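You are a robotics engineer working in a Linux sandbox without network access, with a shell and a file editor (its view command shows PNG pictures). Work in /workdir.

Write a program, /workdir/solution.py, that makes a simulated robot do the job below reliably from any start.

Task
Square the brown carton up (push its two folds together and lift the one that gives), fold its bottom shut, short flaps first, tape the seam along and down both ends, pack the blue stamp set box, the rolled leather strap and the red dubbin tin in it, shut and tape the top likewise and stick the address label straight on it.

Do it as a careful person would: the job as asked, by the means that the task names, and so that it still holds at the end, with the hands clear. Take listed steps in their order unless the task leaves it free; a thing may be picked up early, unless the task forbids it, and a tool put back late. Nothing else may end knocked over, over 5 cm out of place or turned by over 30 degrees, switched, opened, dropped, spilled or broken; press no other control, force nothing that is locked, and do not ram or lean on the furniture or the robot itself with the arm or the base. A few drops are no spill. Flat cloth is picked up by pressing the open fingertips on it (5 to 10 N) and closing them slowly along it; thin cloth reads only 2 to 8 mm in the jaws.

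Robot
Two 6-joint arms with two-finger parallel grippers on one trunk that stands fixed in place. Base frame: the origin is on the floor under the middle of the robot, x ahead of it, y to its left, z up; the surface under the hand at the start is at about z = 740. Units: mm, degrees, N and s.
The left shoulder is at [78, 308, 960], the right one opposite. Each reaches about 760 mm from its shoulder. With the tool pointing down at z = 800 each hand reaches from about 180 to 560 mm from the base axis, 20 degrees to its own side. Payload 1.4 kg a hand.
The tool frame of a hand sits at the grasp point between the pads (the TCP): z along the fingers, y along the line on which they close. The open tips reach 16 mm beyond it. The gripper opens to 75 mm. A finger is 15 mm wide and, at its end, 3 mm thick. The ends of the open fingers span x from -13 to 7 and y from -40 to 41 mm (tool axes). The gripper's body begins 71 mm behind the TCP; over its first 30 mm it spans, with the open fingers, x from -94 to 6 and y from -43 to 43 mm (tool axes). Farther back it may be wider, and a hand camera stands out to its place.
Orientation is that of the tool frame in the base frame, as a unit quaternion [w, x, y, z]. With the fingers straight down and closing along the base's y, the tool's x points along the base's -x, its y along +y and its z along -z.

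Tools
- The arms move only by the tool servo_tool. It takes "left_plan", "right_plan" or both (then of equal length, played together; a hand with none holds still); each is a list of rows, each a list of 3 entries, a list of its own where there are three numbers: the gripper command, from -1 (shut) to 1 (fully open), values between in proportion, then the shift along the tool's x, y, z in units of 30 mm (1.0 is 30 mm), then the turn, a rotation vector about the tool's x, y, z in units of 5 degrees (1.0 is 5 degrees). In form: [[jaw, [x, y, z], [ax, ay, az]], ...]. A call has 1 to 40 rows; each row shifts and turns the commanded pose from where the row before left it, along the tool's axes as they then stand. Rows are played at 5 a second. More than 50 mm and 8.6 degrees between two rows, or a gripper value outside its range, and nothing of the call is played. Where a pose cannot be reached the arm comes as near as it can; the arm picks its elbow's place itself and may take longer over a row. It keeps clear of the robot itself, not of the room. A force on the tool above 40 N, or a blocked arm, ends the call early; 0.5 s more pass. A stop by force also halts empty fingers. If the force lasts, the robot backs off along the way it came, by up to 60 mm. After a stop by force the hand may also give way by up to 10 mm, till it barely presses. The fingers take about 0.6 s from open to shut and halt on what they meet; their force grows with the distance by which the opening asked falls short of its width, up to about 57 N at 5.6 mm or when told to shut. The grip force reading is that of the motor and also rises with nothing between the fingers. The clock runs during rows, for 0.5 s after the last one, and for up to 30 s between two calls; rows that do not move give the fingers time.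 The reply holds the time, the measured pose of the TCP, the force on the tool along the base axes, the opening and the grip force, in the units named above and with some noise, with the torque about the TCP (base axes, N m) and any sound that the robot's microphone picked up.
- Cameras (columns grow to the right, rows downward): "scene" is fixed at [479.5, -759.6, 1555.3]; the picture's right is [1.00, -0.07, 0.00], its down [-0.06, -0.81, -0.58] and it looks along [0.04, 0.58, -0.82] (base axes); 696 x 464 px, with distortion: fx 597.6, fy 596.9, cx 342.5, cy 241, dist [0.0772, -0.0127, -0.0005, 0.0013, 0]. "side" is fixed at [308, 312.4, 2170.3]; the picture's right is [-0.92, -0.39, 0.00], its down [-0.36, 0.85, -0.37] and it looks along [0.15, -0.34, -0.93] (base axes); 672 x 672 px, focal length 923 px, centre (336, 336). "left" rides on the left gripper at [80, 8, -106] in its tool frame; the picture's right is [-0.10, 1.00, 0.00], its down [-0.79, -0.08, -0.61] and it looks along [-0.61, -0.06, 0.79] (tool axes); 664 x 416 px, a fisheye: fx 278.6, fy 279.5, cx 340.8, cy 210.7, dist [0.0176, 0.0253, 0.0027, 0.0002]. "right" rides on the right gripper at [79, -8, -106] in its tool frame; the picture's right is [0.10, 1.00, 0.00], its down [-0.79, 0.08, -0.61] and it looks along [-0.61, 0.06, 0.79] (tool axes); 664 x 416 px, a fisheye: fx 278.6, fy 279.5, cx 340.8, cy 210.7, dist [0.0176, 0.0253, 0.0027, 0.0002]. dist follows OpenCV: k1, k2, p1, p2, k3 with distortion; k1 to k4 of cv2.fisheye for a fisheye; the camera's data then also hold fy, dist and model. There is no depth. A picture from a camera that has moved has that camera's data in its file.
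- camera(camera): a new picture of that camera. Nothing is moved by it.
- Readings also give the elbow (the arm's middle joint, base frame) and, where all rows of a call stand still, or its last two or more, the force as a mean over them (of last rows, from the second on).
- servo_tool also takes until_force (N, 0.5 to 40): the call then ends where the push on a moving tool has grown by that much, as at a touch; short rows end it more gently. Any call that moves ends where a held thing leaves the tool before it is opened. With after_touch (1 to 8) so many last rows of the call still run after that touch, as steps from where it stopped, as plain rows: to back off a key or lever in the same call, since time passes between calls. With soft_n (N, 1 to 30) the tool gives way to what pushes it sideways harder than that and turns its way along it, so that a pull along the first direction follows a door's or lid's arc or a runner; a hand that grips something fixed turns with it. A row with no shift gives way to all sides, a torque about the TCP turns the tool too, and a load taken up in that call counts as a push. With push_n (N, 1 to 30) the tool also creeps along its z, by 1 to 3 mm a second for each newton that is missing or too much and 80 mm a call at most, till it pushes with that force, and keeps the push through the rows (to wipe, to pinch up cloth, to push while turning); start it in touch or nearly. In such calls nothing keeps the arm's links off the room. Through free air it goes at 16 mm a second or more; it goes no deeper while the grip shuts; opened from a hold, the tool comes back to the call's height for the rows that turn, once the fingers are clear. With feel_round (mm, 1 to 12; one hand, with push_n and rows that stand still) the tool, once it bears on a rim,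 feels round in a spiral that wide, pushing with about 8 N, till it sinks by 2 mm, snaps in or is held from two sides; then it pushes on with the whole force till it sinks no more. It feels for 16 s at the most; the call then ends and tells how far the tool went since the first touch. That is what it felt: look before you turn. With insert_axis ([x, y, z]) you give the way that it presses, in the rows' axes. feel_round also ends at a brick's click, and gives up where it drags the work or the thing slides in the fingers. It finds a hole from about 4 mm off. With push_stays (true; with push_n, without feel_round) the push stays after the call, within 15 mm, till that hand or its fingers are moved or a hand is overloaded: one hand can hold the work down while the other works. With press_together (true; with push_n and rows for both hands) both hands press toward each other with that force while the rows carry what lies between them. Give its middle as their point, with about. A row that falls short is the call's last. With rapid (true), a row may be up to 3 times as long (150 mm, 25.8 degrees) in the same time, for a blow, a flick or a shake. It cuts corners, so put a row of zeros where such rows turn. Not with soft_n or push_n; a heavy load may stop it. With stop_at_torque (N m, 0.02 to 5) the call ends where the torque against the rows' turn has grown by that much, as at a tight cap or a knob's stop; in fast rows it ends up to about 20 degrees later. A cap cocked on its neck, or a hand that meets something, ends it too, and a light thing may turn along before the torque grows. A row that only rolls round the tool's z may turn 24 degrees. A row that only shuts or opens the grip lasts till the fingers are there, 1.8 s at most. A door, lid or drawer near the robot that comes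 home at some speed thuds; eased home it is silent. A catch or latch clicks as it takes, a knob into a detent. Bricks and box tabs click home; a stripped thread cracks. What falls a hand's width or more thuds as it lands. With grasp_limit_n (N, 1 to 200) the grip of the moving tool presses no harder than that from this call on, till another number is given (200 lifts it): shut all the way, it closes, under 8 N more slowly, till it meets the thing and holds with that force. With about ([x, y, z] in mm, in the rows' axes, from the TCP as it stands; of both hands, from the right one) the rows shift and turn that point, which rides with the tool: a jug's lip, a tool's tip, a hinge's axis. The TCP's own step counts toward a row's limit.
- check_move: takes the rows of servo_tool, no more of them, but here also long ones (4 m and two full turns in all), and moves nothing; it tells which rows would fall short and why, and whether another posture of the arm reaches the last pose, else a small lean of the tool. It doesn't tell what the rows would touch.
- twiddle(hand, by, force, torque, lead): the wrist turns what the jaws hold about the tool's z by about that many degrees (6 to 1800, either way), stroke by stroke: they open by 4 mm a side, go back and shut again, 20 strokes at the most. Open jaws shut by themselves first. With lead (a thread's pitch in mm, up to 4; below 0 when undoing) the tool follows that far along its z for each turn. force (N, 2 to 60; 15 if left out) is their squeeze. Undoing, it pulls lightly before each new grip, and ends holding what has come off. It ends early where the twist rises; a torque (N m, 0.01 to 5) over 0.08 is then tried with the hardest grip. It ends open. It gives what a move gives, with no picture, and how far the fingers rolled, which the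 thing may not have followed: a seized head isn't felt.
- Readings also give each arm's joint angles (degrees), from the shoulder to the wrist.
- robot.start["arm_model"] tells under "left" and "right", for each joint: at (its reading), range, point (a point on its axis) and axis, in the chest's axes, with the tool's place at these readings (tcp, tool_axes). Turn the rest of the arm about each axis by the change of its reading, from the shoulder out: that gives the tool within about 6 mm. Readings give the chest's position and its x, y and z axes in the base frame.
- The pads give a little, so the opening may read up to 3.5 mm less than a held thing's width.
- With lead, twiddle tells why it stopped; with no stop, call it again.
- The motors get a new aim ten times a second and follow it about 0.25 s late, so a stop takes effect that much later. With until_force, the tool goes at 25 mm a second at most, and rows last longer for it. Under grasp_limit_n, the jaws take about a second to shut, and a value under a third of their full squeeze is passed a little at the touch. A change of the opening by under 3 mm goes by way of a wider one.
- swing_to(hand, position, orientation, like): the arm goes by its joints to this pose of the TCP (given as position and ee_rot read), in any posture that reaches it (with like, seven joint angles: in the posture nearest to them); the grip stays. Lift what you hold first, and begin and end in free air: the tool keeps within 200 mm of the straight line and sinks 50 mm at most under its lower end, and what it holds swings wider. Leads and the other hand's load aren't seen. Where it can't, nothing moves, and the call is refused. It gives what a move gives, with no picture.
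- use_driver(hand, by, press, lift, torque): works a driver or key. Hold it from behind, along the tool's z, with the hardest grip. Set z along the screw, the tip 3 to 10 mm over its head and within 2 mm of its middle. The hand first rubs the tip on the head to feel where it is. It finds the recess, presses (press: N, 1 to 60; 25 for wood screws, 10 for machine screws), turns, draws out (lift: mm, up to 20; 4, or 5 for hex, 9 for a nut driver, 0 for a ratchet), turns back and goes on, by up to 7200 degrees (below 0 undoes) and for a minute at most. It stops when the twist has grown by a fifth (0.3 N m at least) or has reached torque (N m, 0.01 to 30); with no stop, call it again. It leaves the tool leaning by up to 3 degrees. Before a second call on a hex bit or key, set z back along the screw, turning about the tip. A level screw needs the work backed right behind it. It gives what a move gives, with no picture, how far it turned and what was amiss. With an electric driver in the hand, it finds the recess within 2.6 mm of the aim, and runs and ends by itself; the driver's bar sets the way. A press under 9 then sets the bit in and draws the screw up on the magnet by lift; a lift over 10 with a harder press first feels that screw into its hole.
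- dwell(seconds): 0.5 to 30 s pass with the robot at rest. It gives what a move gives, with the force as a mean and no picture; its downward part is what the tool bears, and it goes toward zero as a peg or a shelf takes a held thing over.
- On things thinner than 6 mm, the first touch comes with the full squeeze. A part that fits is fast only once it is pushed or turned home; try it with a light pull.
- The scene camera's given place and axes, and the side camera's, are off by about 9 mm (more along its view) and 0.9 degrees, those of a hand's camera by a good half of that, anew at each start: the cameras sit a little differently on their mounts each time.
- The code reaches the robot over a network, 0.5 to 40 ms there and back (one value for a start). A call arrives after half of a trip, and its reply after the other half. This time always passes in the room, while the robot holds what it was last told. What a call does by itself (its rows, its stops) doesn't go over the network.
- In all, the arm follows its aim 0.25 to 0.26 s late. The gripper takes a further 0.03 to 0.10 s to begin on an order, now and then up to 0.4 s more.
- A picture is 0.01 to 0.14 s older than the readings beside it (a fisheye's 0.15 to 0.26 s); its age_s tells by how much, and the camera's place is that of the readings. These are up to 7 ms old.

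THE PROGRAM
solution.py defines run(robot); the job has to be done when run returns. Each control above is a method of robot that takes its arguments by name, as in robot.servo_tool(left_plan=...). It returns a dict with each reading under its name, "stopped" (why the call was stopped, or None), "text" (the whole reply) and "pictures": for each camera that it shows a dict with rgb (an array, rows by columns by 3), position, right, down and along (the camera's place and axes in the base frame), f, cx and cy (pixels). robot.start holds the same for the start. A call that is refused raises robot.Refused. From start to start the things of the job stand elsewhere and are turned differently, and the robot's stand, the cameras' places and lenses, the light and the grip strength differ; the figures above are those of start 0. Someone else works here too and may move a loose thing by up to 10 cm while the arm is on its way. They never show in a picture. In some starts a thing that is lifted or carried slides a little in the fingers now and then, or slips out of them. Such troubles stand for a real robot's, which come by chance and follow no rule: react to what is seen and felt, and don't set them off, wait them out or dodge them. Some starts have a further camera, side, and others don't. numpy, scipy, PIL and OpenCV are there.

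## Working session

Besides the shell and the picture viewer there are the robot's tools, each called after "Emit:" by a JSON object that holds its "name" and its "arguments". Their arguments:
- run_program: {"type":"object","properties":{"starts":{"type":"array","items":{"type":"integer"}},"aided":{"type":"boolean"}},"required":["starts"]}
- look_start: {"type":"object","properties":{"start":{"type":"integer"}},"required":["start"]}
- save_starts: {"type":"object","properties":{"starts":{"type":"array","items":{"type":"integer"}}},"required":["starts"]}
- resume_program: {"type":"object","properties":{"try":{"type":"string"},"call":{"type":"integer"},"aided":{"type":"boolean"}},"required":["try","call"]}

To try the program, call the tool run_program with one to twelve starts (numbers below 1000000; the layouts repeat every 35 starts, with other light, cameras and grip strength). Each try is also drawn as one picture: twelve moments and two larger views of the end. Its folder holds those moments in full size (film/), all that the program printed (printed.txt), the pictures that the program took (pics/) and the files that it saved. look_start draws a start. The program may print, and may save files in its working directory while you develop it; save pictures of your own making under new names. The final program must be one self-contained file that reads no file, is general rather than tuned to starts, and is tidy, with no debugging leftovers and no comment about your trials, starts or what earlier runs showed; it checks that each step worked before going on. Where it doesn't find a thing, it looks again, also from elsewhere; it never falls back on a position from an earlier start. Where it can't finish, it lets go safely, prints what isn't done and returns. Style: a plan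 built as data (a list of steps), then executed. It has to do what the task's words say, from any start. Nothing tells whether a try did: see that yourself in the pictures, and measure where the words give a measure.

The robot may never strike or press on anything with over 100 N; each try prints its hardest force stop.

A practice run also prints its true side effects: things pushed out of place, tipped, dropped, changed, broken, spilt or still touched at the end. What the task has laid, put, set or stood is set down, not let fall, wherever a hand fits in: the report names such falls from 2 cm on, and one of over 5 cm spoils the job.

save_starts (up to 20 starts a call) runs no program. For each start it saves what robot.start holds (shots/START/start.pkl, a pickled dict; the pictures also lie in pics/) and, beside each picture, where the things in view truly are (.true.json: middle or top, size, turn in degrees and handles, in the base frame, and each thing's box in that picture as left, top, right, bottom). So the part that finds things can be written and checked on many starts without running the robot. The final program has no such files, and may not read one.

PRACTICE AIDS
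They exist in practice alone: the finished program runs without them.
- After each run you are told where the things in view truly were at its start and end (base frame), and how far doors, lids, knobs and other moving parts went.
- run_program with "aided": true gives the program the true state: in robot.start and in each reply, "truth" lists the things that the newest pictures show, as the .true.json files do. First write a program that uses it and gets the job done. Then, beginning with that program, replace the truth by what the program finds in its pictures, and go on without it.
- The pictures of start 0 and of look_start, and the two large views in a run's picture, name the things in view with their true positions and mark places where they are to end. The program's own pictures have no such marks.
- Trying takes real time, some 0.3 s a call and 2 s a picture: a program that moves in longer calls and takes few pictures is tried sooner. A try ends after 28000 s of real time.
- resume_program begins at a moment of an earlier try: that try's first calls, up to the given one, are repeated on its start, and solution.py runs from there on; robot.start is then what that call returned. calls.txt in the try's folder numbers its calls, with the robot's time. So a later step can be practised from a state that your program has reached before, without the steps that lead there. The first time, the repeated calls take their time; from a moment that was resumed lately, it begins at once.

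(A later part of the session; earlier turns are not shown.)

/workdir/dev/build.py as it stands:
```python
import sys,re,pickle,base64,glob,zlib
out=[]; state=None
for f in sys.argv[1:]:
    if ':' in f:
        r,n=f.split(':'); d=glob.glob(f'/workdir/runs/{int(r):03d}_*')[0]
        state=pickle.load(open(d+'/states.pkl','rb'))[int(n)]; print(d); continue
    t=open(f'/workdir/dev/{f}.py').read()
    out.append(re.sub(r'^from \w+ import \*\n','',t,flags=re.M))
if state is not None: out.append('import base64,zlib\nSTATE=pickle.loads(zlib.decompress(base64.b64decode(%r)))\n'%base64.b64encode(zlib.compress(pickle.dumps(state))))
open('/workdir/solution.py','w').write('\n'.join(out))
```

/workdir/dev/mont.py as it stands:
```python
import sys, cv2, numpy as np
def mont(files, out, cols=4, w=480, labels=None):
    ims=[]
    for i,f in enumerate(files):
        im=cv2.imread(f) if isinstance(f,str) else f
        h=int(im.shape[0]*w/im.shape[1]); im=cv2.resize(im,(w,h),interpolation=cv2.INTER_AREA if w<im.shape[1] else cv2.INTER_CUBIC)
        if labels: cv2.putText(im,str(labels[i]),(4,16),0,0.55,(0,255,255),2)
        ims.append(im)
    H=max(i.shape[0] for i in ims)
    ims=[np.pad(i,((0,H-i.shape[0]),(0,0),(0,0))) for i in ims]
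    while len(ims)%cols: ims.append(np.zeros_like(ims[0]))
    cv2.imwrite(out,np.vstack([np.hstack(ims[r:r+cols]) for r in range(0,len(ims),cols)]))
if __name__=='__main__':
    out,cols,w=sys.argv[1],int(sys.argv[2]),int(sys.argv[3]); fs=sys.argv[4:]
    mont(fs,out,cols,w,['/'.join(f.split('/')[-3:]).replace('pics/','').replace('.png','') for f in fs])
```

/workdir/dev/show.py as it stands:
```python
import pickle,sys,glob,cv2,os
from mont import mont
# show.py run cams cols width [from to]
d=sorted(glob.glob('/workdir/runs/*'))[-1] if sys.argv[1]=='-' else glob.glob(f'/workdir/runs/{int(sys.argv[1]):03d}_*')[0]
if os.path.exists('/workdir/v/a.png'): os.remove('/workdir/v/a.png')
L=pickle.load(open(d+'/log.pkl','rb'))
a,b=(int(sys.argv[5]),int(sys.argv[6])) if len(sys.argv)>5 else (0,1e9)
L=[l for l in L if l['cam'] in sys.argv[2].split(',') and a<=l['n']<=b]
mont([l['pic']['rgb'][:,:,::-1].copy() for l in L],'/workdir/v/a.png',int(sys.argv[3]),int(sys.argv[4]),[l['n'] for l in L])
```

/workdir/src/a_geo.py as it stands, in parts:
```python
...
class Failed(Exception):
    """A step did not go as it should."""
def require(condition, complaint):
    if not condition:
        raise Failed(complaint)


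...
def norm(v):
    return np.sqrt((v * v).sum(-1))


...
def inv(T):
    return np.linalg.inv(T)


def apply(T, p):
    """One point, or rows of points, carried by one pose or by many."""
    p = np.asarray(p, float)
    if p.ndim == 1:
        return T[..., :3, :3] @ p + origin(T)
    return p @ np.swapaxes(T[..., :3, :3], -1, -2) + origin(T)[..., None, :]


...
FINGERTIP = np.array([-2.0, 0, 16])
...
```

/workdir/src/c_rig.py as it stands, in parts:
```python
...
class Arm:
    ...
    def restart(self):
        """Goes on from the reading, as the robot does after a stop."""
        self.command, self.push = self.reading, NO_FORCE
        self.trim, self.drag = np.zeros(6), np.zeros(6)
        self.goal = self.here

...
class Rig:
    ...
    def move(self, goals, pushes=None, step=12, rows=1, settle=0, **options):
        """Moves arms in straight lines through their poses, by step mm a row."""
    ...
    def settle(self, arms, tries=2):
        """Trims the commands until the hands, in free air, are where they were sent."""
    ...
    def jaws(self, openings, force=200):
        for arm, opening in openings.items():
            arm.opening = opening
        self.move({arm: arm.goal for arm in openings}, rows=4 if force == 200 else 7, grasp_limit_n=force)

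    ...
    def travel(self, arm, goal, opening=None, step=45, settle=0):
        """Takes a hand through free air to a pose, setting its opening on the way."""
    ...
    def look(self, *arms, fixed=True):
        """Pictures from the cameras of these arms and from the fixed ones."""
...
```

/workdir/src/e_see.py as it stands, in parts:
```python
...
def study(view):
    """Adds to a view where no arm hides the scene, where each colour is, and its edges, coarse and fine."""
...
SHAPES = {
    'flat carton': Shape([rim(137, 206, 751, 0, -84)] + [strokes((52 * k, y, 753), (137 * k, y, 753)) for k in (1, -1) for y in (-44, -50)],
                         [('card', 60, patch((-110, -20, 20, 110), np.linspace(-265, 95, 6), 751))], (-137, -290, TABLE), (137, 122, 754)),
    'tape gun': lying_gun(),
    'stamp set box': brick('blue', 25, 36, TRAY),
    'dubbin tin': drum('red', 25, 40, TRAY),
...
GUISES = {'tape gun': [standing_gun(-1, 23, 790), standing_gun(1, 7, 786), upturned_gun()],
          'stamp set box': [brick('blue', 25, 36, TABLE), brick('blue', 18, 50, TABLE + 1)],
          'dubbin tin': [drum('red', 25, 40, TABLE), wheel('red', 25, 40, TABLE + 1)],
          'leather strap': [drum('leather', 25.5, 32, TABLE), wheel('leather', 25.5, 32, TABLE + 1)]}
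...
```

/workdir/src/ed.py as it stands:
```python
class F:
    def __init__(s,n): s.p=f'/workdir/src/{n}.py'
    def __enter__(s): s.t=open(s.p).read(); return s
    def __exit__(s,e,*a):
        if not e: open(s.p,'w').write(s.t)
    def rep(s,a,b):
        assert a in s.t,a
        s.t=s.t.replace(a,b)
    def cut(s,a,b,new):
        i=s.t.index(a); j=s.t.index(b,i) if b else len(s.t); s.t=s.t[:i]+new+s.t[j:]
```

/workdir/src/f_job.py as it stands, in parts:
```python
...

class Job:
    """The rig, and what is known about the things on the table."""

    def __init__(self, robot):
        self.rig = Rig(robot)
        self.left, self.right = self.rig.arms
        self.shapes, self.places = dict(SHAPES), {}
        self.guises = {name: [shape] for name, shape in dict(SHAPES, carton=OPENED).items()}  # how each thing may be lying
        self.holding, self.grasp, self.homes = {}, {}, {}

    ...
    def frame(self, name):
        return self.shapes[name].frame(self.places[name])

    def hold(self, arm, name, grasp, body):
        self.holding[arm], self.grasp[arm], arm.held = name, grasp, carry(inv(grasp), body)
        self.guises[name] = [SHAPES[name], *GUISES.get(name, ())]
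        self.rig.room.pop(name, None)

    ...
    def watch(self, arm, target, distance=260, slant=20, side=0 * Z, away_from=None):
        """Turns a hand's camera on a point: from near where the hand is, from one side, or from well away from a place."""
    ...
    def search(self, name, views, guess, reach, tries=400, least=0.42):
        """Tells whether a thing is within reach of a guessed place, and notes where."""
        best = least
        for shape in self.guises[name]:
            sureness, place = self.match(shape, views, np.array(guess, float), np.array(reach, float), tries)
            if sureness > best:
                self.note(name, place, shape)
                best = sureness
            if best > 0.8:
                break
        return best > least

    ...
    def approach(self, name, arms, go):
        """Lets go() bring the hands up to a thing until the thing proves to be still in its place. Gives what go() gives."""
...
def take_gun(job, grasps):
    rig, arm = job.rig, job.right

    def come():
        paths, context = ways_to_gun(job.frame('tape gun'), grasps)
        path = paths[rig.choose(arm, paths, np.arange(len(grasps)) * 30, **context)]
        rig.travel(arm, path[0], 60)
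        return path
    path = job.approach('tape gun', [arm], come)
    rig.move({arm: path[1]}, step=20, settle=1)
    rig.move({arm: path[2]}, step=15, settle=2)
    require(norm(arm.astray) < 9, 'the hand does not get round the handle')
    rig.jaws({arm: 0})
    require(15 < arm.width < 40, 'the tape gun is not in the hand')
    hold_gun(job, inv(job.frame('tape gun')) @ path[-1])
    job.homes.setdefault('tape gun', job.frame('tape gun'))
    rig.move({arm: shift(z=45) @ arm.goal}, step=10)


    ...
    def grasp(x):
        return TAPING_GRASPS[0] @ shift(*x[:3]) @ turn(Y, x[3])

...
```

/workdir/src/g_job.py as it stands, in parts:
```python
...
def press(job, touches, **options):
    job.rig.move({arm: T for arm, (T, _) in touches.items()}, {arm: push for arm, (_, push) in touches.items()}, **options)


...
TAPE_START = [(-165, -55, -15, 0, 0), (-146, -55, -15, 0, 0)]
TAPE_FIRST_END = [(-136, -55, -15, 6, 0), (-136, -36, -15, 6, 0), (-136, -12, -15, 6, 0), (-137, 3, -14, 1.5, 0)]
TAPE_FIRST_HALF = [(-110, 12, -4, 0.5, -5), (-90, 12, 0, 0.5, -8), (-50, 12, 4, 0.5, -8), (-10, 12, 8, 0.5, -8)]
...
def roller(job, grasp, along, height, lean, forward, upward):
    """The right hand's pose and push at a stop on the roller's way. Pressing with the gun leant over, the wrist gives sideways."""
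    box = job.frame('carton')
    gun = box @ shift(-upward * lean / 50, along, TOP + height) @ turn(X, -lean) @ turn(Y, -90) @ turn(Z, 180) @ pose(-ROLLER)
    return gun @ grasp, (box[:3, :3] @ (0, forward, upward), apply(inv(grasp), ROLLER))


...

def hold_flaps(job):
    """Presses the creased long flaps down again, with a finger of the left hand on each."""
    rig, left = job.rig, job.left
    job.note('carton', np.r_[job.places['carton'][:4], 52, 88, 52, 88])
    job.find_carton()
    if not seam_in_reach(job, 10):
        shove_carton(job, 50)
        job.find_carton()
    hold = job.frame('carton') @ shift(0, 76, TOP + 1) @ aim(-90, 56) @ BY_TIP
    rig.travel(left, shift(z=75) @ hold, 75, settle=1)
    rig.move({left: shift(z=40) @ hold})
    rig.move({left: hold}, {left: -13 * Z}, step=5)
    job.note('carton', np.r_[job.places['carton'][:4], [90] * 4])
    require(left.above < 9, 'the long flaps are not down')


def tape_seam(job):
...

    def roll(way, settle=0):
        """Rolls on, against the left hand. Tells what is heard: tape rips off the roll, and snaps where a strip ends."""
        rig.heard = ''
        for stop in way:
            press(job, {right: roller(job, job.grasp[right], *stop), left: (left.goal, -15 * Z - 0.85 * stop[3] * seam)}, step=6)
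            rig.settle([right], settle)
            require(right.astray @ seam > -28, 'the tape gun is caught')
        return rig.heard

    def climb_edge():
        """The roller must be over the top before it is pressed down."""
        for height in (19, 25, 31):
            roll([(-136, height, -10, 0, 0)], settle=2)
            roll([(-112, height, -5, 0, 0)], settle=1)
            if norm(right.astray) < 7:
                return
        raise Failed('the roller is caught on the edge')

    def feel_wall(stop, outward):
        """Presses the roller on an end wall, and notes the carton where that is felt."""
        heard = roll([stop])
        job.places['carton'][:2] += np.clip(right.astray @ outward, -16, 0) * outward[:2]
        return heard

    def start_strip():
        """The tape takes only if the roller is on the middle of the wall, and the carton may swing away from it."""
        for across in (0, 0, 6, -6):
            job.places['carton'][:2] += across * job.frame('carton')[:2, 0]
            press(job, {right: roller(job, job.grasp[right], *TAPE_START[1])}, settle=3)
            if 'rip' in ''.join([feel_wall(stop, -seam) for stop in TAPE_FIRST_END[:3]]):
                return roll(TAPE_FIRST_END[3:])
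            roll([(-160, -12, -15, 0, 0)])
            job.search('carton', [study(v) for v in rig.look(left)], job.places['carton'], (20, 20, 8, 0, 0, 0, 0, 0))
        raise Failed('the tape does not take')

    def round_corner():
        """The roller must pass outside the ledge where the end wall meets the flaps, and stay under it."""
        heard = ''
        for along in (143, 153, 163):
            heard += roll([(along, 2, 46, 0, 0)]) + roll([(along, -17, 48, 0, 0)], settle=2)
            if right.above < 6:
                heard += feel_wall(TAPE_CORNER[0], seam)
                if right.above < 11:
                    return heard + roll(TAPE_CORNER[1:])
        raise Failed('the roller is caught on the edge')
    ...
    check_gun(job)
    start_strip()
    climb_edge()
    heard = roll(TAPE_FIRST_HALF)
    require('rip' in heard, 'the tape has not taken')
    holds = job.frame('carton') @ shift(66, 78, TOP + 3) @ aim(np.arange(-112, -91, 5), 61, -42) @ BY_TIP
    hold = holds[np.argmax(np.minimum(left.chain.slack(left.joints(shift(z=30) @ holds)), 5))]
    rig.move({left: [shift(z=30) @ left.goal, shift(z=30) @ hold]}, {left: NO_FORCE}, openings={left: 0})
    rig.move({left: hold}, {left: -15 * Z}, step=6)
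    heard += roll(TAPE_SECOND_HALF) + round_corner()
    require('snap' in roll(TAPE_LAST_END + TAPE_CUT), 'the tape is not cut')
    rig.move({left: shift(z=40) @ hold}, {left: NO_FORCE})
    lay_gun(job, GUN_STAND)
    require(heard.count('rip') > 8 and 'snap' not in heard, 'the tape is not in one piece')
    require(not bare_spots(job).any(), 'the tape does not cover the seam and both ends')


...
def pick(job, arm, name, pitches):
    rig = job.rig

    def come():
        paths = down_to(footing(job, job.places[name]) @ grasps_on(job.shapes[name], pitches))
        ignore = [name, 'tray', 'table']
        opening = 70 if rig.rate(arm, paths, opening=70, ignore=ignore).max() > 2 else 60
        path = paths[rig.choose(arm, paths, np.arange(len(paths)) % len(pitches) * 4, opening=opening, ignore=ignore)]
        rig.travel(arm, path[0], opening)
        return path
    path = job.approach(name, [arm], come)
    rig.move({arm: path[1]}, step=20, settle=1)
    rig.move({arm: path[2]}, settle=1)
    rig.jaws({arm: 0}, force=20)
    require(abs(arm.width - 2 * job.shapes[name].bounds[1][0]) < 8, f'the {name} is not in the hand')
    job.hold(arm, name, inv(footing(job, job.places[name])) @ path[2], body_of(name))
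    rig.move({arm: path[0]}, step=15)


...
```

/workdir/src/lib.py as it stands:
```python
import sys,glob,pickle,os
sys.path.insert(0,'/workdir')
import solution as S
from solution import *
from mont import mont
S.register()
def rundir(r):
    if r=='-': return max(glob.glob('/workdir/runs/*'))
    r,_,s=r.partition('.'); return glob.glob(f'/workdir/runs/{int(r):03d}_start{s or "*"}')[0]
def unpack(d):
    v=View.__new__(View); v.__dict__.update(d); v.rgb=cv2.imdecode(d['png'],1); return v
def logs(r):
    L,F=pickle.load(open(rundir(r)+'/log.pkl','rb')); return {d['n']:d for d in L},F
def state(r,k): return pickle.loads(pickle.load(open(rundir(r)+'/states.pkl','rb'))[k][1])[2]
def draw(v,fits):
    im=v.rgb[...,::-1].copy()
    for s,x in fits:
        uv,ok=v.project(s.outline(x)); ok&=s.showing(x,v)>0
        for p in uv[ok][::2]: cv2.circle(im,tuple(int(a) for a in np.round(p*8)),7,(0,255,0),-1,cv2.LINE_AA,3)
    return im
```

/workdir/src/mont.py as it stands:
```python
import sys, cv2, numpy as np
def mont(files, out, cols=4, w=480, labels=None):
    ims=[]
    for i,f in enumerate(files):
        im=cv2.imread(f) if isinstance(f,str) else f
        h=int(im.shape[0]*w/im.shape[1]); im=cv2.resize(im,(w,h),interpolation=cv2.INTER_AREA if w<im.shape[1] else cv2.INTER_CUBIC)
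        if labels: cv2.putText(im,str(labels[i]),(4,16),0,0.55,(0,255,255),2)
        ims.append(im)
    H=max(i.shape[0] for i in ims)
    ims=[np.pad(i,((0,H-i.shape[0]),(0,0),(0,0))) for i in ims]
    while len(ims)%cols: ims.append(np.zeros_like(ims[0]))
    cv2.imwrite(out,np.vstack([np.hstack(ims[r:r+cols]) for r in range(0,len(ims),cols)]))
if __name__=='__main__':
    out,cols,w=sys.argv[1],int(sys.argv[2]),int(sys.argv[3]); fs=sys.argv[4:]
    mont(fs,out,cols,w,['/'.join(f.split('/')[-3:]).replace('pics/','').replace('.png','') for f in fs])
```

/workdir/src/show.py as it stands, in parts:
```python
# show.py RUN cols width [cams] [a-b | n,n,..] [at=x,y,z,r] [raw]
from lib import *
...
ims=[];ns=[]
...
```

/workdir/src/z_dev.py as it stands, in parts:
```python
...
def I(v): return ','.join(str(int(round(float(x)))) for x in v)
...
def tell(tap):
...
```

Emit:
{"name": "resume_program", "arguments": {"try": "087_start12", "call": 228, "aided": true}}

```text
start 12: the program ran to its end; ended at 362 s after 53 calls; force stops 0; side effects: prize carton back bottom is still touched; prize carton front bottom is still touched; prize tape gun is still touched; picture: runs/098_start12/film.png
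truly, at the start (base frame, mm): brown carton middle [434.0, -118.0, 742.0], turned -106.0 degrees; blue stamp set box middle [415.0, 169.0, 762.0], turned -93.0 degrees; brown carton inside top [391.0, -106.0, 828.0], turned -106.0 degrees; rolled leather strap middle [330.0, 217.0, 760.0], turned -93.0 degrees; red dubbin tin middle [325.0, 131.0, 764.0], turned -93.0 degrees; address label middle [559.0, 151.0, 815.0], turned -128.0 degrees; brown carton left bottom flap middle [357.0, -60.0, 749.0], turned to 0.0 degrees (shut 90.0, open 0.0); brown carton front bottom flap middle [344.0, -92.0, 742.0], turned to 0.0 degrees (shut 90.0, open 0.0); brown carton back bottom flap middle [298.0, -256.0, 752.0], turned to 0.0 degrees (shut 90.0, open 0.0); brown carton left wall middle [444.0, -84.0, 749.0], turned to 2.0 degrees (shut 90.0, open 0.0); brown carton back wall middle [389.0, -281.0, 752.0], turned to 178.0 degrees (shut 90.0, open 0.0); brown carton left top flap middle [530.0, -108.0, 749.0], turned to 0.0 degrees (shut 90.0, open 0.0); brown carton front top flap middle [525.0, -143.0, 742.0], turned to 0.0 degrees (shut 90.0, open 0.0); prize tray middle [370.0, 172.0, 746.0], turned -93.0 degrees; brown carton back top flap middle [479.0, -306.0, 752.0], turned to 0.0 degrees (shut 90.0, open 0.0); label feeder middle [580.0, 135.0, 777.0], turned -128.0 degrees
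truly, at the end (base frame, mm): brown carton middle [383.0, -251.0, 876.0], turned -52.0 degrees; blue stamp set box middle [415.0, 169.0, 762.0], turned -93.0 degrees; brown carton inside top [451.0, -197.0, 921.0], turned -52.0 degrees; rolled leather strap middle [330.0, 217.0, 760.0], turned -93.0 degrees; red dubbin tin middle [325.0, 131.0, 764.0], turned -93.0 degrees; address label middle [559.0, 151.0, 815.0], turned -128.0 degrees; brown carton left bottom flap middle [403.0, -139.0, 923.0], turned to 90.0 degrees (shut 90.0, open 0.0); brown carton front bottom flap middle [417.0, -224.0, 927.0], turned to 90.3 degrees (shut 90.0, open 0.0); brown carton back bottom flap middle [489.0, -175.0, 927.0], turned to 90.3 degrees (shut 90.0, open 0.0); red tape gun middle [545.0, -364.0, 1043.0], turned 130.0 degrees; brown carton left wall middle [378.0, -104.0, 876.0], turned to 87.7 degrees (shut 90.0, open 0.0); brown carton right bottom flap middle [503.0, -261.0, 923.0], turned to 90.0 degrees (shut 90.0, open 0.0); brown carton back wall middle [523.0, -149.0, 876.0], turned to 92.3 degrees (shut 90.0, open 0.0); brown carton right wall middle [528.0, -296.0, 876.0], turned to 87.7 degrees (shut 90.0, open 0.0); brown carton left top flap middle [378.0, -104.0, 786.0], turned to 0.0 degrees (shut 90.0, open 0.0); brown carton front top flap middle [384.0, -249.0, 783.0], turned to 2.7 degrees (shut 90.0, open 0.0)
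truly, parts that move: brown carton left bottom flap turns from 90 (shut) to 0 (open) degrees: 0 at the start, 0 to 90 on the way, 90 at the end; brown carton front bottom flap turns from 90 (shut) to 0 (open) degrees: 0 at the start, 0 to 90.3 on the way, 90.3 at the end; brown carton back bottom flap turns from 90 (shut) to 0 (open) degrees: 0 at the start, 0 to 90.3 on the way, 90.3 at the end; brown carton left wall turns from 90 (shut) to 0 (open) degrees: 2 at the start, 2 to 87.7 on the way, 87.7 at the end; brown carton back wall turns from 90 (shut) to 0 (open) degrees: 178 at the start, 92.3 to 178 on the way, 92.3 at the end; brown carton left top flap turns from 90 (shut) to 0 (open) degrees: 0 at the start, 0 to 0 on the way, 0 at the end; brown carton front top flap turns from 90 (shut) to 0 (open) degrees: 0 at the start, 0 to 3.4 on the way, 2.7 at the end; brown carton back top flap turns from 90 (shut) to 0 (open) degrees: 0 at the start, 0 to 0.4 on the way, 0.4 at the end
```

```bash
cd /workdir; cat runs/098_start12/out.txt | cut -c1-250
```

```text
  see 234 carton 481,-242,34,0,91,90,91,89 ev 72  | 404,-288,876 y-55 t90 ftf=3 lw=87
  see 239 tape gun 401,-561,43 ev 88,98 
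  held 249 [-1.3  0.   0.4  0.  -2.2  0. ]
hold box -3,7,1 eR 2,0,0 FR 1,0,-3 eL 0,0,0 FL 0,0,21 None 0 ftf=3 lw=87
-44,58,-64,16,15,1
start box -3,7,1 eR 1,-1,1 FR 2,-4,-3 eL 1,0,0 FL 0,0,21 None 0 ftf=3 lw=87
(-55, 2) box -3,7,1 eR 0,1,2 FR 1,-7,-4 eL 1,0,0 FL -1,-1,21 None 0 ftf=3 lw=87
(-55, 4) box -3,7,1 eR 1,0,1 FR 1,-5,-5 eL 1,0,0 FL 0,0,20 None 0 ftf=3 lw=87
(-55, 6) box -3,7,1 eR 1,0,1 FR 0,-7,-4 eL 1,1,0 FL 0,0,21 None 0 ftf=3 lw=87
(-55, 6) box -3,7,1 eR 1,1,1 FR 0,-8,-5 eL 1,1,0 FL -1,1,22 None 0 ftf=3 lw=87
(-49, 6) box -3,7,1 eR 1,1,2 FR -1,-4,-6 eL 1,1,0 FL 1,-1,21 rip 0 ftf=3 lw=87
(-43, 6) box -3,7,1 eR 0,1,-1 FR 0,-5,-6 eL 1,1,-1 FL 0,0,21 None 0 ftf=3 lw=87
(-36, 6) box -3,7,1 eR 0,1,-2 FR 0,-6,-6 eL 1,1,-1 FL 0,0,22 None 0 ftf=3 lw=87
(-28, 6) box -3,7,1 eR 0,1,-2 FR 0,-5,-7 eL 1,1,-1 FL 1,0,21 rip 0 ftf=3 lw=87
(-20, 6) box -3,7,1 eR 0,1,-2 FR 0,-5,-6 eL 1,1,-1 FL 0,0,20 None 0 ftf=3 lw=87
(-12, 6) box -3,7,1 eR 0,1,-1 FR -1,-5,-6 eL 1,1,-1 FL 0,1,21 rip 0 ftf=3 lw=87
(-12, 8) box 0,9,2 eR -2,5,-1 FR 2,-11,-3 eL 1,1,-1 FL 0,0,20 None 0 ftf=3 lw=87
(-12, 10) box 1,13,3 eR -3,10,-1 FR 1,-12,-3 eL 1,1,-1 FL 0,1,21 None 0 ftf=3 lw=87
(-12, 12) box 0,51,4 eR -10,44,10 FR -1,-6,-4 eL 1,2,-2 FL 0,0,21 rip 0 ftf=2 lw=87
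DONE 5 exp call 281 t=362
```

```bash
cd /workdir/src && cat > _e.py <<'E'
from ed import *
with F('g_job') as f:
    f.cut("    def roll(way, settle=0):","    def climb_edge():",'''    def roll(way, **options):
        """Tells what is heard on the way: tape rips off the roll, and snaps where a strip ends."""
        rig.heard = ''
        for stop in way:
            press(job, {right: roller(job, job.grasp[right], *stop)}, step=6, **options)
            require(right.astray @ seam > -28, 'the tape gun is caught')
        return rig.heard

''')
    f.cut("    def start_strip():","    def round_corner():",'''    def start_strip():
        """The tape takes only if the roller is on the middle of the wall."""
        for across in (0, 6, -6, 0):
            job.places['carton'][:2] += across * job.frame('carton')[:2, 0]
            press(job, {right: roller(job, job.grasp[right], *TAPE_START[1])}, settle=3)
            if 'rip' in feel_wall(TAPE_TAKE[0], -seam) + roll(TAPE_TAKE[1:]):
                return feel_wall(TAPE_FIRST_END[0], -seam) + roll(TAPE_FIRST_END[1:])
            roll(TAPE_START[:1])
            job.search('carton', [study(v) for v in rig.look(left)], job.places['carton'], (20, 20, 8, 0, 0, 0, 0, 0))
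        raise Failed('the tape does not take')

''')
    f.rep("TAPE_FIRST_END = [(-136, -55, -15, 6, 0), (-136, -36, -15, 6, 0), (-136, -12, -15, 6, 0), (-137, 3, -14, 1.5, 0)]",
          "TAPE_TAKE = [(-136, -55, -15, 5.3, 0), (-136, -36, -15, 5.3, 0)]\nTAPE_FIRST_END = [(-136, -12, -15, 5.3, 0), (-137, 3, -14, 1.5, 0)]")
    f.rep("rig.move({left: hold}, {left: -15 * Z}, step=6)","rig.move({left: hold}, {left: -14 * Z}, step=6)")
    f.rep("""        hold_flaps(job)
    job.watch(right""","""        hold_flaps(job)
    rig.move({}, {left: -19 * Z})  # only this keeps the carton from sliding away from the roller
    job.watch(right""")
    f.rep("""    start_strip()
    climb_edge()
    heard = roll(TAPE_FIRST_HALF)
    require('rip' in heard, 'the tape has not taken')
""","""    heard = start_strip()
    climb_edge()
    heard += roll(TAPE_FIRST_HALF)
""")
    f.rep("heard.count('rip') > 8","heard.count('rip') > 8")
E
python3 _e.py; cd ..; grep -h -B3 -A3 "heard snap" runs/087_start1[01]/out.txt runs/087_start21/out.txt runs/077_start[38]/out.txt | grep -E "heard|held"; for r in 087_start10 087_start11 087_start21; do grep -E "held|snap" runs/$r/out.txt | tr '\n' ' '; echo; done; sed -n '150,172p' runs/087_start10/out.txt | cut -c1-150;  sed -n '150,168p' runs/087_start11/out.txt | cut -c1-150
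```

```text
    235 heard snap
    573 heard snap, rip
    594 heard rip, snap, rip
    595 heard snap
    231 heard snap
  held 514 [ 0.1 -1.8  0.1  0.  -0.8  0. ]
    517 heard snap, rip
    539 heard snap
    234 heard snap
    506 heard snap, rip
    530 heard snap
    237 heard snap
    558 heard snap, rip
    581 heard snap
    232 heard snap
  held 551 [-1.   0.3  0.5  0.  -1.3 -0. ]
    554 heard snap, rip
    577 heard rip, snap, rip
    578 heard snap
  held 206 [0.1 0.3 0.8 0.  1.  0. ]     235 heard snap     528 STOP stopped in row 1 (left hand): the held thing left the tool; the commanded pose is now the measured one   held 569 [-2.9  0.   0.4  0.   5.7  0. ]     573 heard snap, rip     594 heard rip, snap, rip     595 heard snap 
  held 205 [ 1.4 -1.6  0.2  0.   0.3  0. ]     231 heard snap   held 514 [ 0.1 -1.8  0.1  0.  -0.8  0. ]     517 heard snap, rip     539 heard snap 
  held 207 [-1.5 -1.3  0.2  0.   0.1  0. ]     234 heard snap   held 500 [-1.  -1.2  0.   0.   0.3  0. ]     506 heard snap, rip     530 heard snap 
    331 set_down l e-1,0,1,0,0,1 F1,0,0 w50/17
    332 feel_down l e-2,0,0,0,0,1 F0,1,-2 w50/17
    333 feel_down l e-1,0,1,0,0,1 F-1,0,-2 w50/16
    334 feel_down l e-1,-1,0,0,0,1 F-1,0,-2 w50/16
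    335 feel_down l e-1,0,0,0,0,1 F0,0,-2 w50/16
    336 feel_down l e-1,-1,0,0,0,1 F0,0,-1 w50/17
    337 feel_down l e-1,0,1,0,0,1 F-2,1,1 w50/17
    338 set_down l e-2,0,1,0,0,1 F0,1,0 w61/0
    339 set_down l e-1,-1,2,0,0,1 F0,0,-1 w61/0
  see 345 stamp set box 355,-10,0 ev 67,96 
    347 pick r e0,0,3,0,0,1 F0,0,1 w70/0
    349 pick r e0,-4,7,-1,-1,0 F-2,-1,14 w70/0
    351 pick r e12,-3,3,-1,-3,-1 F0,-4,16 w28/17
Could not pack the stamp set box: the stamp set box is not in the hand.
    353 withdraw r e1,1,1,0,0,1 F0,0,-1 w0/0
    356 withdraw l e0,1,1,0,0,1 F-2,0,-2 w61/0
  see 363 stamp set box 375,1,-7 ev 33,27 11,27 13,26 NO
  see 363 stamp set box 381,64,181 ev 67,94 
  see 368 stamp set box 381,60,181 ev 50,96 50,96 44,96 
    370 pick r e-4,0,2,0,1,0 F1,0,0 w70/0
    372 pick r e-2,2,1,0,0,0 F0,0,1 w70/0
    374 pick r e1,3,-1,1,0,0 F-2,-3,1 w50/17
    375 pick r e0,2,-2,0,0,0 F1,0,-3 w50/17
    330 feel_down l e2,-1,0,0,0,1 F0,0,-1 w50/17
    331 feel_down l e2,0,-1,0,0,1 F0,1,-2 w50/17
    332 feel_down l e2,-1,-1,0,0,1 F0,0,-1 w50/16
    333 feel_down l e2,0,-1,0,0,1 F-1,-1,-1 w50/17
    334 set_down l e2,-1,-2,0,-1,1 F1,-1,0 w61/0
    335 set_down l e2,0,-1,0,0,1 F1,1,-1 w61/0
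  see 341 stamp set box 319,-89,134 ev 50,96 64,97 
    343 pick r e-3,-1,3,0,0,0 F-1,-1,0 w70/0
    345 pick r e5,-10,2,-3,-2,0 F0,-1,-2 w70/0
    347 pick r e-2,10,-3,3,1,0 F1,0,-1 w0/14
Could not pack the stamp set box: the stamp set box is not in the hand.
    349 withdraw r e-1,-1,2,0,0,0 F0,0,-1 w0/14
    352 withdraw l e3,1,0,0,0,-1 F-2,0,-1 w61/0
  see 359 stamp set box 323,-73,140 ev 0,31 0,32 0,73 NO
  see 359 stamp set box 290,-143,172 ev 36,36 31,36 92,96 
  see 364 stamp set box 291,-143,171 ev 46,16 46,16 75,96 
    366 pick r e-3,-2,3,0,0,0 F0,0,2 w70/0
    368 pick r e-1,-1,1,0,0,0 F0,0,1 w70/0
    369 pick r e1,0,0,0,0,0 F1,0,3 w36/16
```

```bash
cd /workdir && cat > src/tr.py <<'E'
# tr.py RUN name a b : truth of a thing over calls
from lib import *
L,F=logs(sys.argv[1]); last=None
for n,v in sorted(L.items()):
    if int(sys.argv[3])<=n<=int(sys.argv[4]):
        t=[(t['centre'],t.get('yaw'),t.get('tilt'),t.get('now')) for k,t in v['truth'].items() if k.endswith(sys.argv[2])]
        if t and t!=last: print(n,*t); last=t
E
python3 src/tr.py 87.10 "set box" 300 372;  python3 src/tr.py 87.11 "set box" 300 372; grep -E "see.*carton" runs/087_start1[01]/out.txt | grep -E "see (30|31)"; python3 src/show.py 87.10 3 620 343,344,363 ; mv v/a.png v/b.png; python3 src/show.py 87.11 3 620 339,341,359; python3 -c "
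import cv2,numpy as np
cv2.imwrite('v/a.png',np.vstack([cv2.imread('v/b.png'),cv2.imread('v/a.png')]))"
```

```text
312 ([479.0, 225.0, 762.0], -90.0, 0, None)
343 ([356.0, -6.0, 758.0], -90.0, 0, None)
361 ([382.0, 65.0, 758.0], -89.0, 0, None)
307 ([427.0, 68.0, 762.0], -92.0, 0, None)
339 ([330.0, -89.0, 758.0], 45.0, 0, None)
357 ([301.0, -143.0, 765.0], 81.0, 90, None)
runs/087_start10/out.txt:  see 315 carton 467,-271,26,-2,2,5,-2,1 ev 57 36  | 545,-231,792 y-63 t90 lw=87
runs/087_start11/out.txt:  see 310 carton 470,-279,26,-4,0,1,1,3 ev 61 25  | 555,-237,792 y-64 t90 lw=87
```

View /workdir/v/a.png

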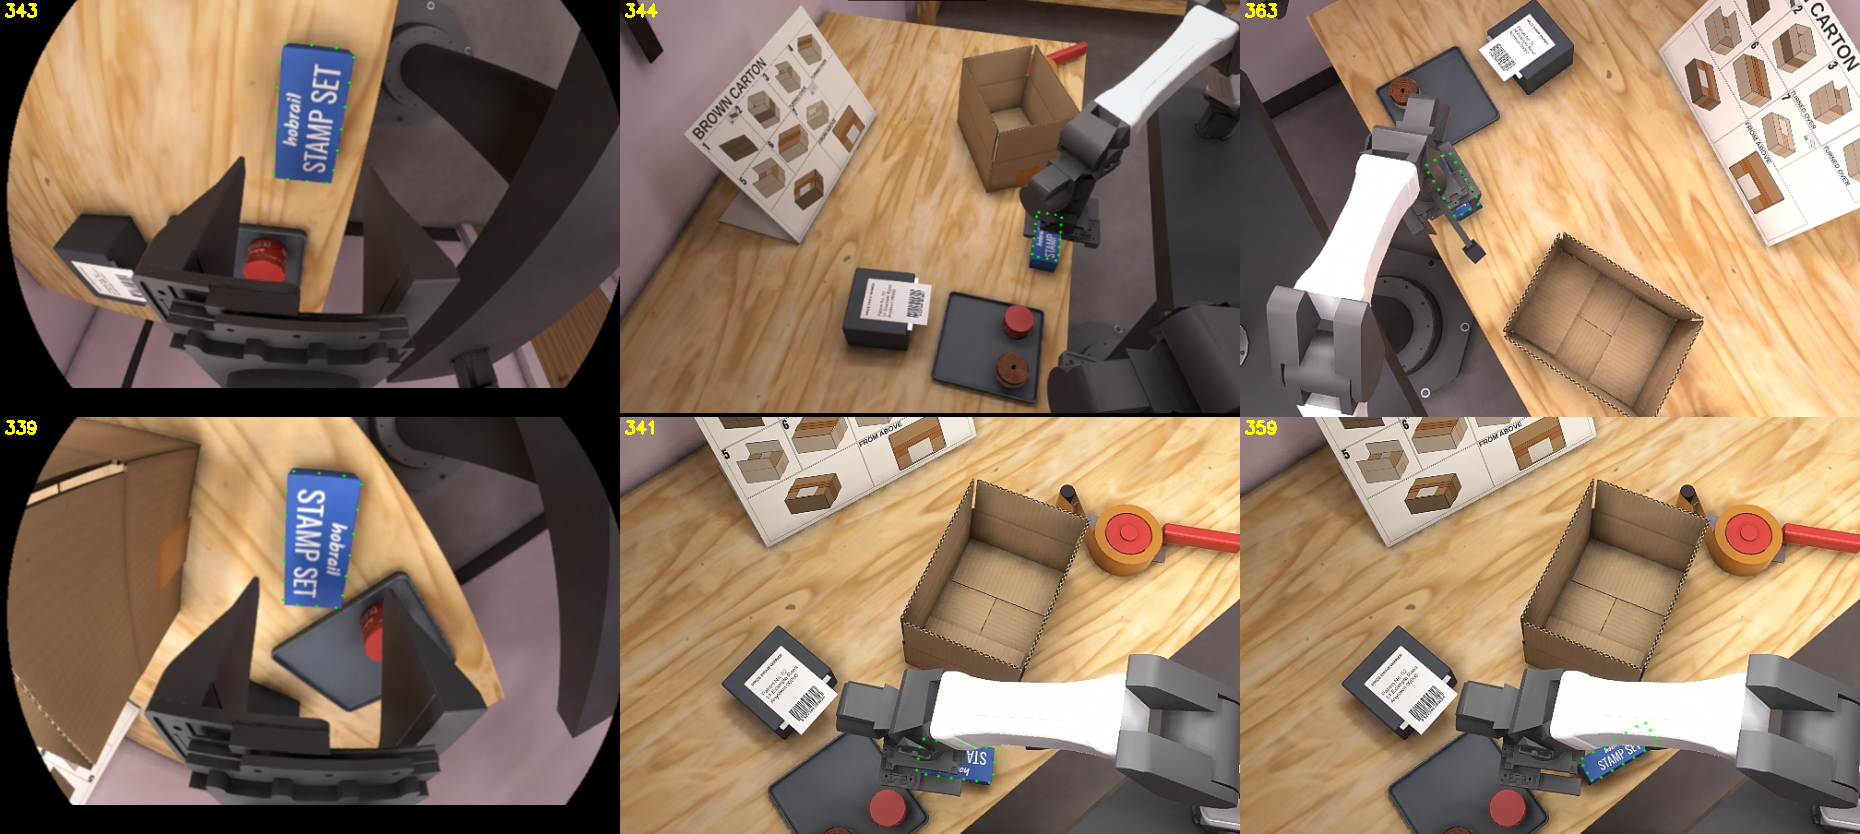

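```bash
cd /workdir/src && cat > _e.py <<'E'
from ed import *
with F('g_job') as f:
    f.cut("        rig.travel(arm, path[0], opening)\n        return path\n    path = job.approach(name, [arm], come)","    job.hold(arm, name, inv(footing",'''        rig.travel(arm, path[1], opening, settle=1)
        return path
    path, opening = job.approach(name, [arm], come), arm.opening
    job.guises[name] = guises_of(name)
    rig.move({arm: path[2]}, step=7)
    require(norm(arm.astray) < 7.5, f'the fingers do not get round the {name}')
    rig.settle([arm], 1)
    rig.jaws({arm: 0}, force=20)
    felt = [shape for shape in guises_of(name) if abs(arm.width - 2 * shape.bounds[1][0]) < 7]
    if job.shapes[name] not in felt:
        job.guises[name] = felt or guises_of(name)
        rig.jaws({arm: opening})
        raise Failed(f'the {name} is not between the fingers as it should be')
''')
with F('f_job') as f:
    f.rep("self.guises[name] = [SHAPES[name], *GUISES.get(name, ())]","self.guises[name] = guises_of(name)")
    f.rep('''class Job:
''','''def guises_of(name):
    return [SHAPES[name], *GUISES.get(name, ())]


class Job:
''')
    f.rep("""        best = least
        for shape in self.guises[name]:""","""        best, likely = least, self.shapes.get(name)
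        for shape in sorted(self.guises[name], key=lambda shape: shape is not likely):""")
    f.rep("            if best > 0.8:\n","            if best > (0.65 if shape is likely else 0.8):\n")
    f.rep("""    require(15 < arm.width < 40, 'the tape gun is not in the hand')
""","""    if not 15 < arm.width < 40:
        rig.jaws({arm: 60})
        raise Failed('the tape gun is not in the hand')
""")
E
python3 _e.py; grep -n -A12 "^GUISES" e_see.py | cut -c1-190; grep -h "pick [lr]" ../runs/0[78]7_*/out.txt | awk '{print $4}' | sed 's/^e//' | awk -F, '{d=sqrt($1*$1+$2*$2+$3*$3); if(d>5) printf "%.1f ", d} END{print NR}'
```

```text
212:GUISES = {'tape gun': [standing_gun(-1, 23, 790), standing_gun(1, 7, 786), upturned_gun()],
213-          'stamp set box': [brick('blue', 25, 36, TABLE), brick('blue', 18, 50, TABLE + 1)],
214-          'dubbin tin': [drum('red', 25, 40, TABLE), wheel('red', 25, 40, TABLE + 1)],
215-          'leather strap': [drum('leather', 25.5, 32, TABLE), wheel('leather', 25.5, 32, TABLE + 1)]}
216-
217-
218-LONG, WIDE, FLAP = 122.0, 87.0, 86.0  # half the carton's length and width between the walls' middles, a flap's depth
219-FAR, LEFT, NEAR, RIGHT = range(4)
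220-HINGES = np.array([51.0, 47, 51, 47])  # from the walls' middle to the far, left, near and right flaps' hinges
221-TOP = 53.0
222-
223-
224-class Carton(Shape):
6.4 21.6 6.1 9.4 24.8 6.8 11.9 21.9 6.6 6.4 5.1 5.1 8.1 12.7 5.2 11.4 10.6 5.7 5.4 126
```

```bash
cd /workdir/src && cat > _e.py <<'E'
from ed import *
with F('f_job') as f:
    f.rep("""        best, likely = least, self.shapes.get(name)
        for shape in sorted(self.guises[name], key=lambda shape: shape is not likely):""","""        best = least
        for shape in self.guises[name]:""")
    f.rep("            if best > (0.65 if shape is likely else 0.8):\n","            if best > 0.8:\n")
E
python3 _e.py; cat > x_look.py <<'E'
def exp(job):
    rig=job.rig
    for a in rig.arms: a.restart()
    rig.look(*rig.arms); print(I(apply(job.right.here,FINGERTIP)),I(apply(job.left.here,FINGERTIP)),tell(rig.robot))
E
cd ..; python3 src/build.py from=87.12:1 exp=look
```

```text
resume 087_start12 49
```

Emit:
{"name": "resume_program", "arguments": {"try": "087_start12", "call": 68, "aided": true}}

```text
start 12: the program ran to its end; ended at 104 s after 6 calls; force stops 0; side effects: prize carton left is still touched; prize carton left bottom is still touched; prize carton back is still touched; picture: runs/099_start12/film.png
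truly, at the start (base frame, mm): brown carton middle [434.0, -118.0, 742.0], turned -106.0 degrees; blue stamp set box middle [415.0, 169.0, 762.0], turned -93.0 degrees; brown carton inside top [391.0, -106.0, 828.0], turned -106.0 degrees; rolled leather strap middle [330.0, 217.0, 760.0], turned -93.0 degrees; red dubbin tin middle [325.0, 131.0, 764.0], turned -93.0 degrees; address label middle [559.0, 151.0, 815.0], turned -128.0 degrees; brown carton left bottom flap middle [357.0, -60.0, 749.0], turned to 0.0 degrees (shut 90.0, open 0.0); brown carton front bottom flap middle [344.0, -92.0, 742.0], turned to 0.0 degrees (shut 90.0, open 0.0); brown carton back bottom flap middle [298.0, -256.0, 752.0], turned to 0.0 degrees (shut 90.0, open 0.0); brown carton left wall middle [444.0, -84.0, 749.0], turned to 2.0 degrees (shut 90.0, open 0.0); brown carton back wall middle [389.0, -281.0, 752.0], turned to 178.0 degrees (shut 90.0, open 0.0); brown carton left top flap middle [530.0, -108.0, 749.0], turned to 0.0 degrees (shut 90.0, open 0.0); brown carton front top flap middle [525.0, -143.0, 742.0], turned to 0.0 degrees (shut 90.0, open 0.0); prize tray middle [370.0, 172.0, 746.0], turned -93.0 degrees; brown carton back top flap middle [479.0, -306.0, 752.0], turned to 0.0 degrees (shut 90.0, open 0.0); label feeder middle [580.0, 135.0, 777.0], turned -128.0 degrees
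truly, at the end (base frame, mm): brown carton middle [439.0, -119.0, 749.0], turned -103.0 degrees; blue stamp set box middle [415.0, 169.0, 762.0], turned -93.0 degrees; brown carton inside top [395.0, -105.0, 835.0], turned -103.0 degrees; rolled leather strap middle [330.0, 217.0, 760.0], turned -93.0 degrees; red dubbin tin middle [325.0, 131.0, 764.0], turned -93.0 degrees; address label middle [559.0, 151.0, 815.0], turned -128.0 degrees; brown carton left wall middle [453.0, -52.0, 813.0], turned to 49.1 degrees (shut 90.0, open 0.0); brown carton right wall middle [400.0, -288.0, 822.0], turned to 49.1 degrees (shut 90.0, open 0.0); brown carton left bottom flap middle [365.0, -34.0, 811.0], turned to 3.2 degrees (shut 90.0, open 0.0); brown carton left top flap middle [541.0, -71.0, 814.0], turned to 0.0 degrees (shut 90.0, open 0.0); brown carton back wall middle [415.0, -221.0, 886.0], turned to 130.9 degrees (shut 90.0, open 0.0); brown carton right bottom flap middle [312.0, -269.0, 821.0], turned to -0.0 degrees (shut 90.0, open 0.0); brown carton right top flap middle [488.0, -308.0, 823.0], turned to -0.0 degrees (shut 90.0, open 0.0); brown carton front bottom flap middle [347.0, -99.0, 748.0], turned to -0.2 degrees (shut 90.0, open 0.0); brown carton back bottom flap middle [323.0, -200.0, 886.0], turned to 0.0 degrees (shut 90.0, open 0.0); brown carton back top flap middle [506.0, -241.0, 887.0], turned to 0.0 degrees (shut 90.0, open 0.0)
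truly, parts that move: brown carton left bottom flap turns from 90 (shut) to 0 (open) degrees: 0 at the start, 0 to 3.2 on the way, 3.2 at the end; brown carton front bottom flap turns from 90 (shut) to 0 (open) degrees: 0 at the start, -0.2 to 0 on the way, -0.2 at the end; brown carton back bottom flap turns from 90 (shut) to 0 (open) degrees: 0 at the start, 0 to 0 on the way, 0 at the end; brown carton left wall turns from 90 (shut) to 0 (open) degrees: 2 at the start, 2 to 49.1 on the way, 49.1 at the end; brown carton back wall turns from 90 (shut) to 0 (open) degrees: 178 at the start, 130.9 to 178 on the way, 130.9 at the end; brown carton left top flap turns from 90 (shut) to 0 (open) degrees: 0 at the start, 0 to 0 on the way, 0 at the end; brown carton front top flap turns from 90 (shut) to 0 (open) degrees: 0 at the start, 0 to 0 on the way, 0 at the end; brown carton back top flap turns from 90 (shut) to 0 (open) degrees: 0 at the start, 0 to 0 on the way, 0 at the end
```

```bash
cd /workdir && cat runs/099_start12/out.txt; python3 src/show.py 99 2 800 raw
```

```text
396,-348,895 474,3,744 439,-119,749 y-103 t3 lbf=3 lw=48
DONE 1 exp call 55 t=104
```

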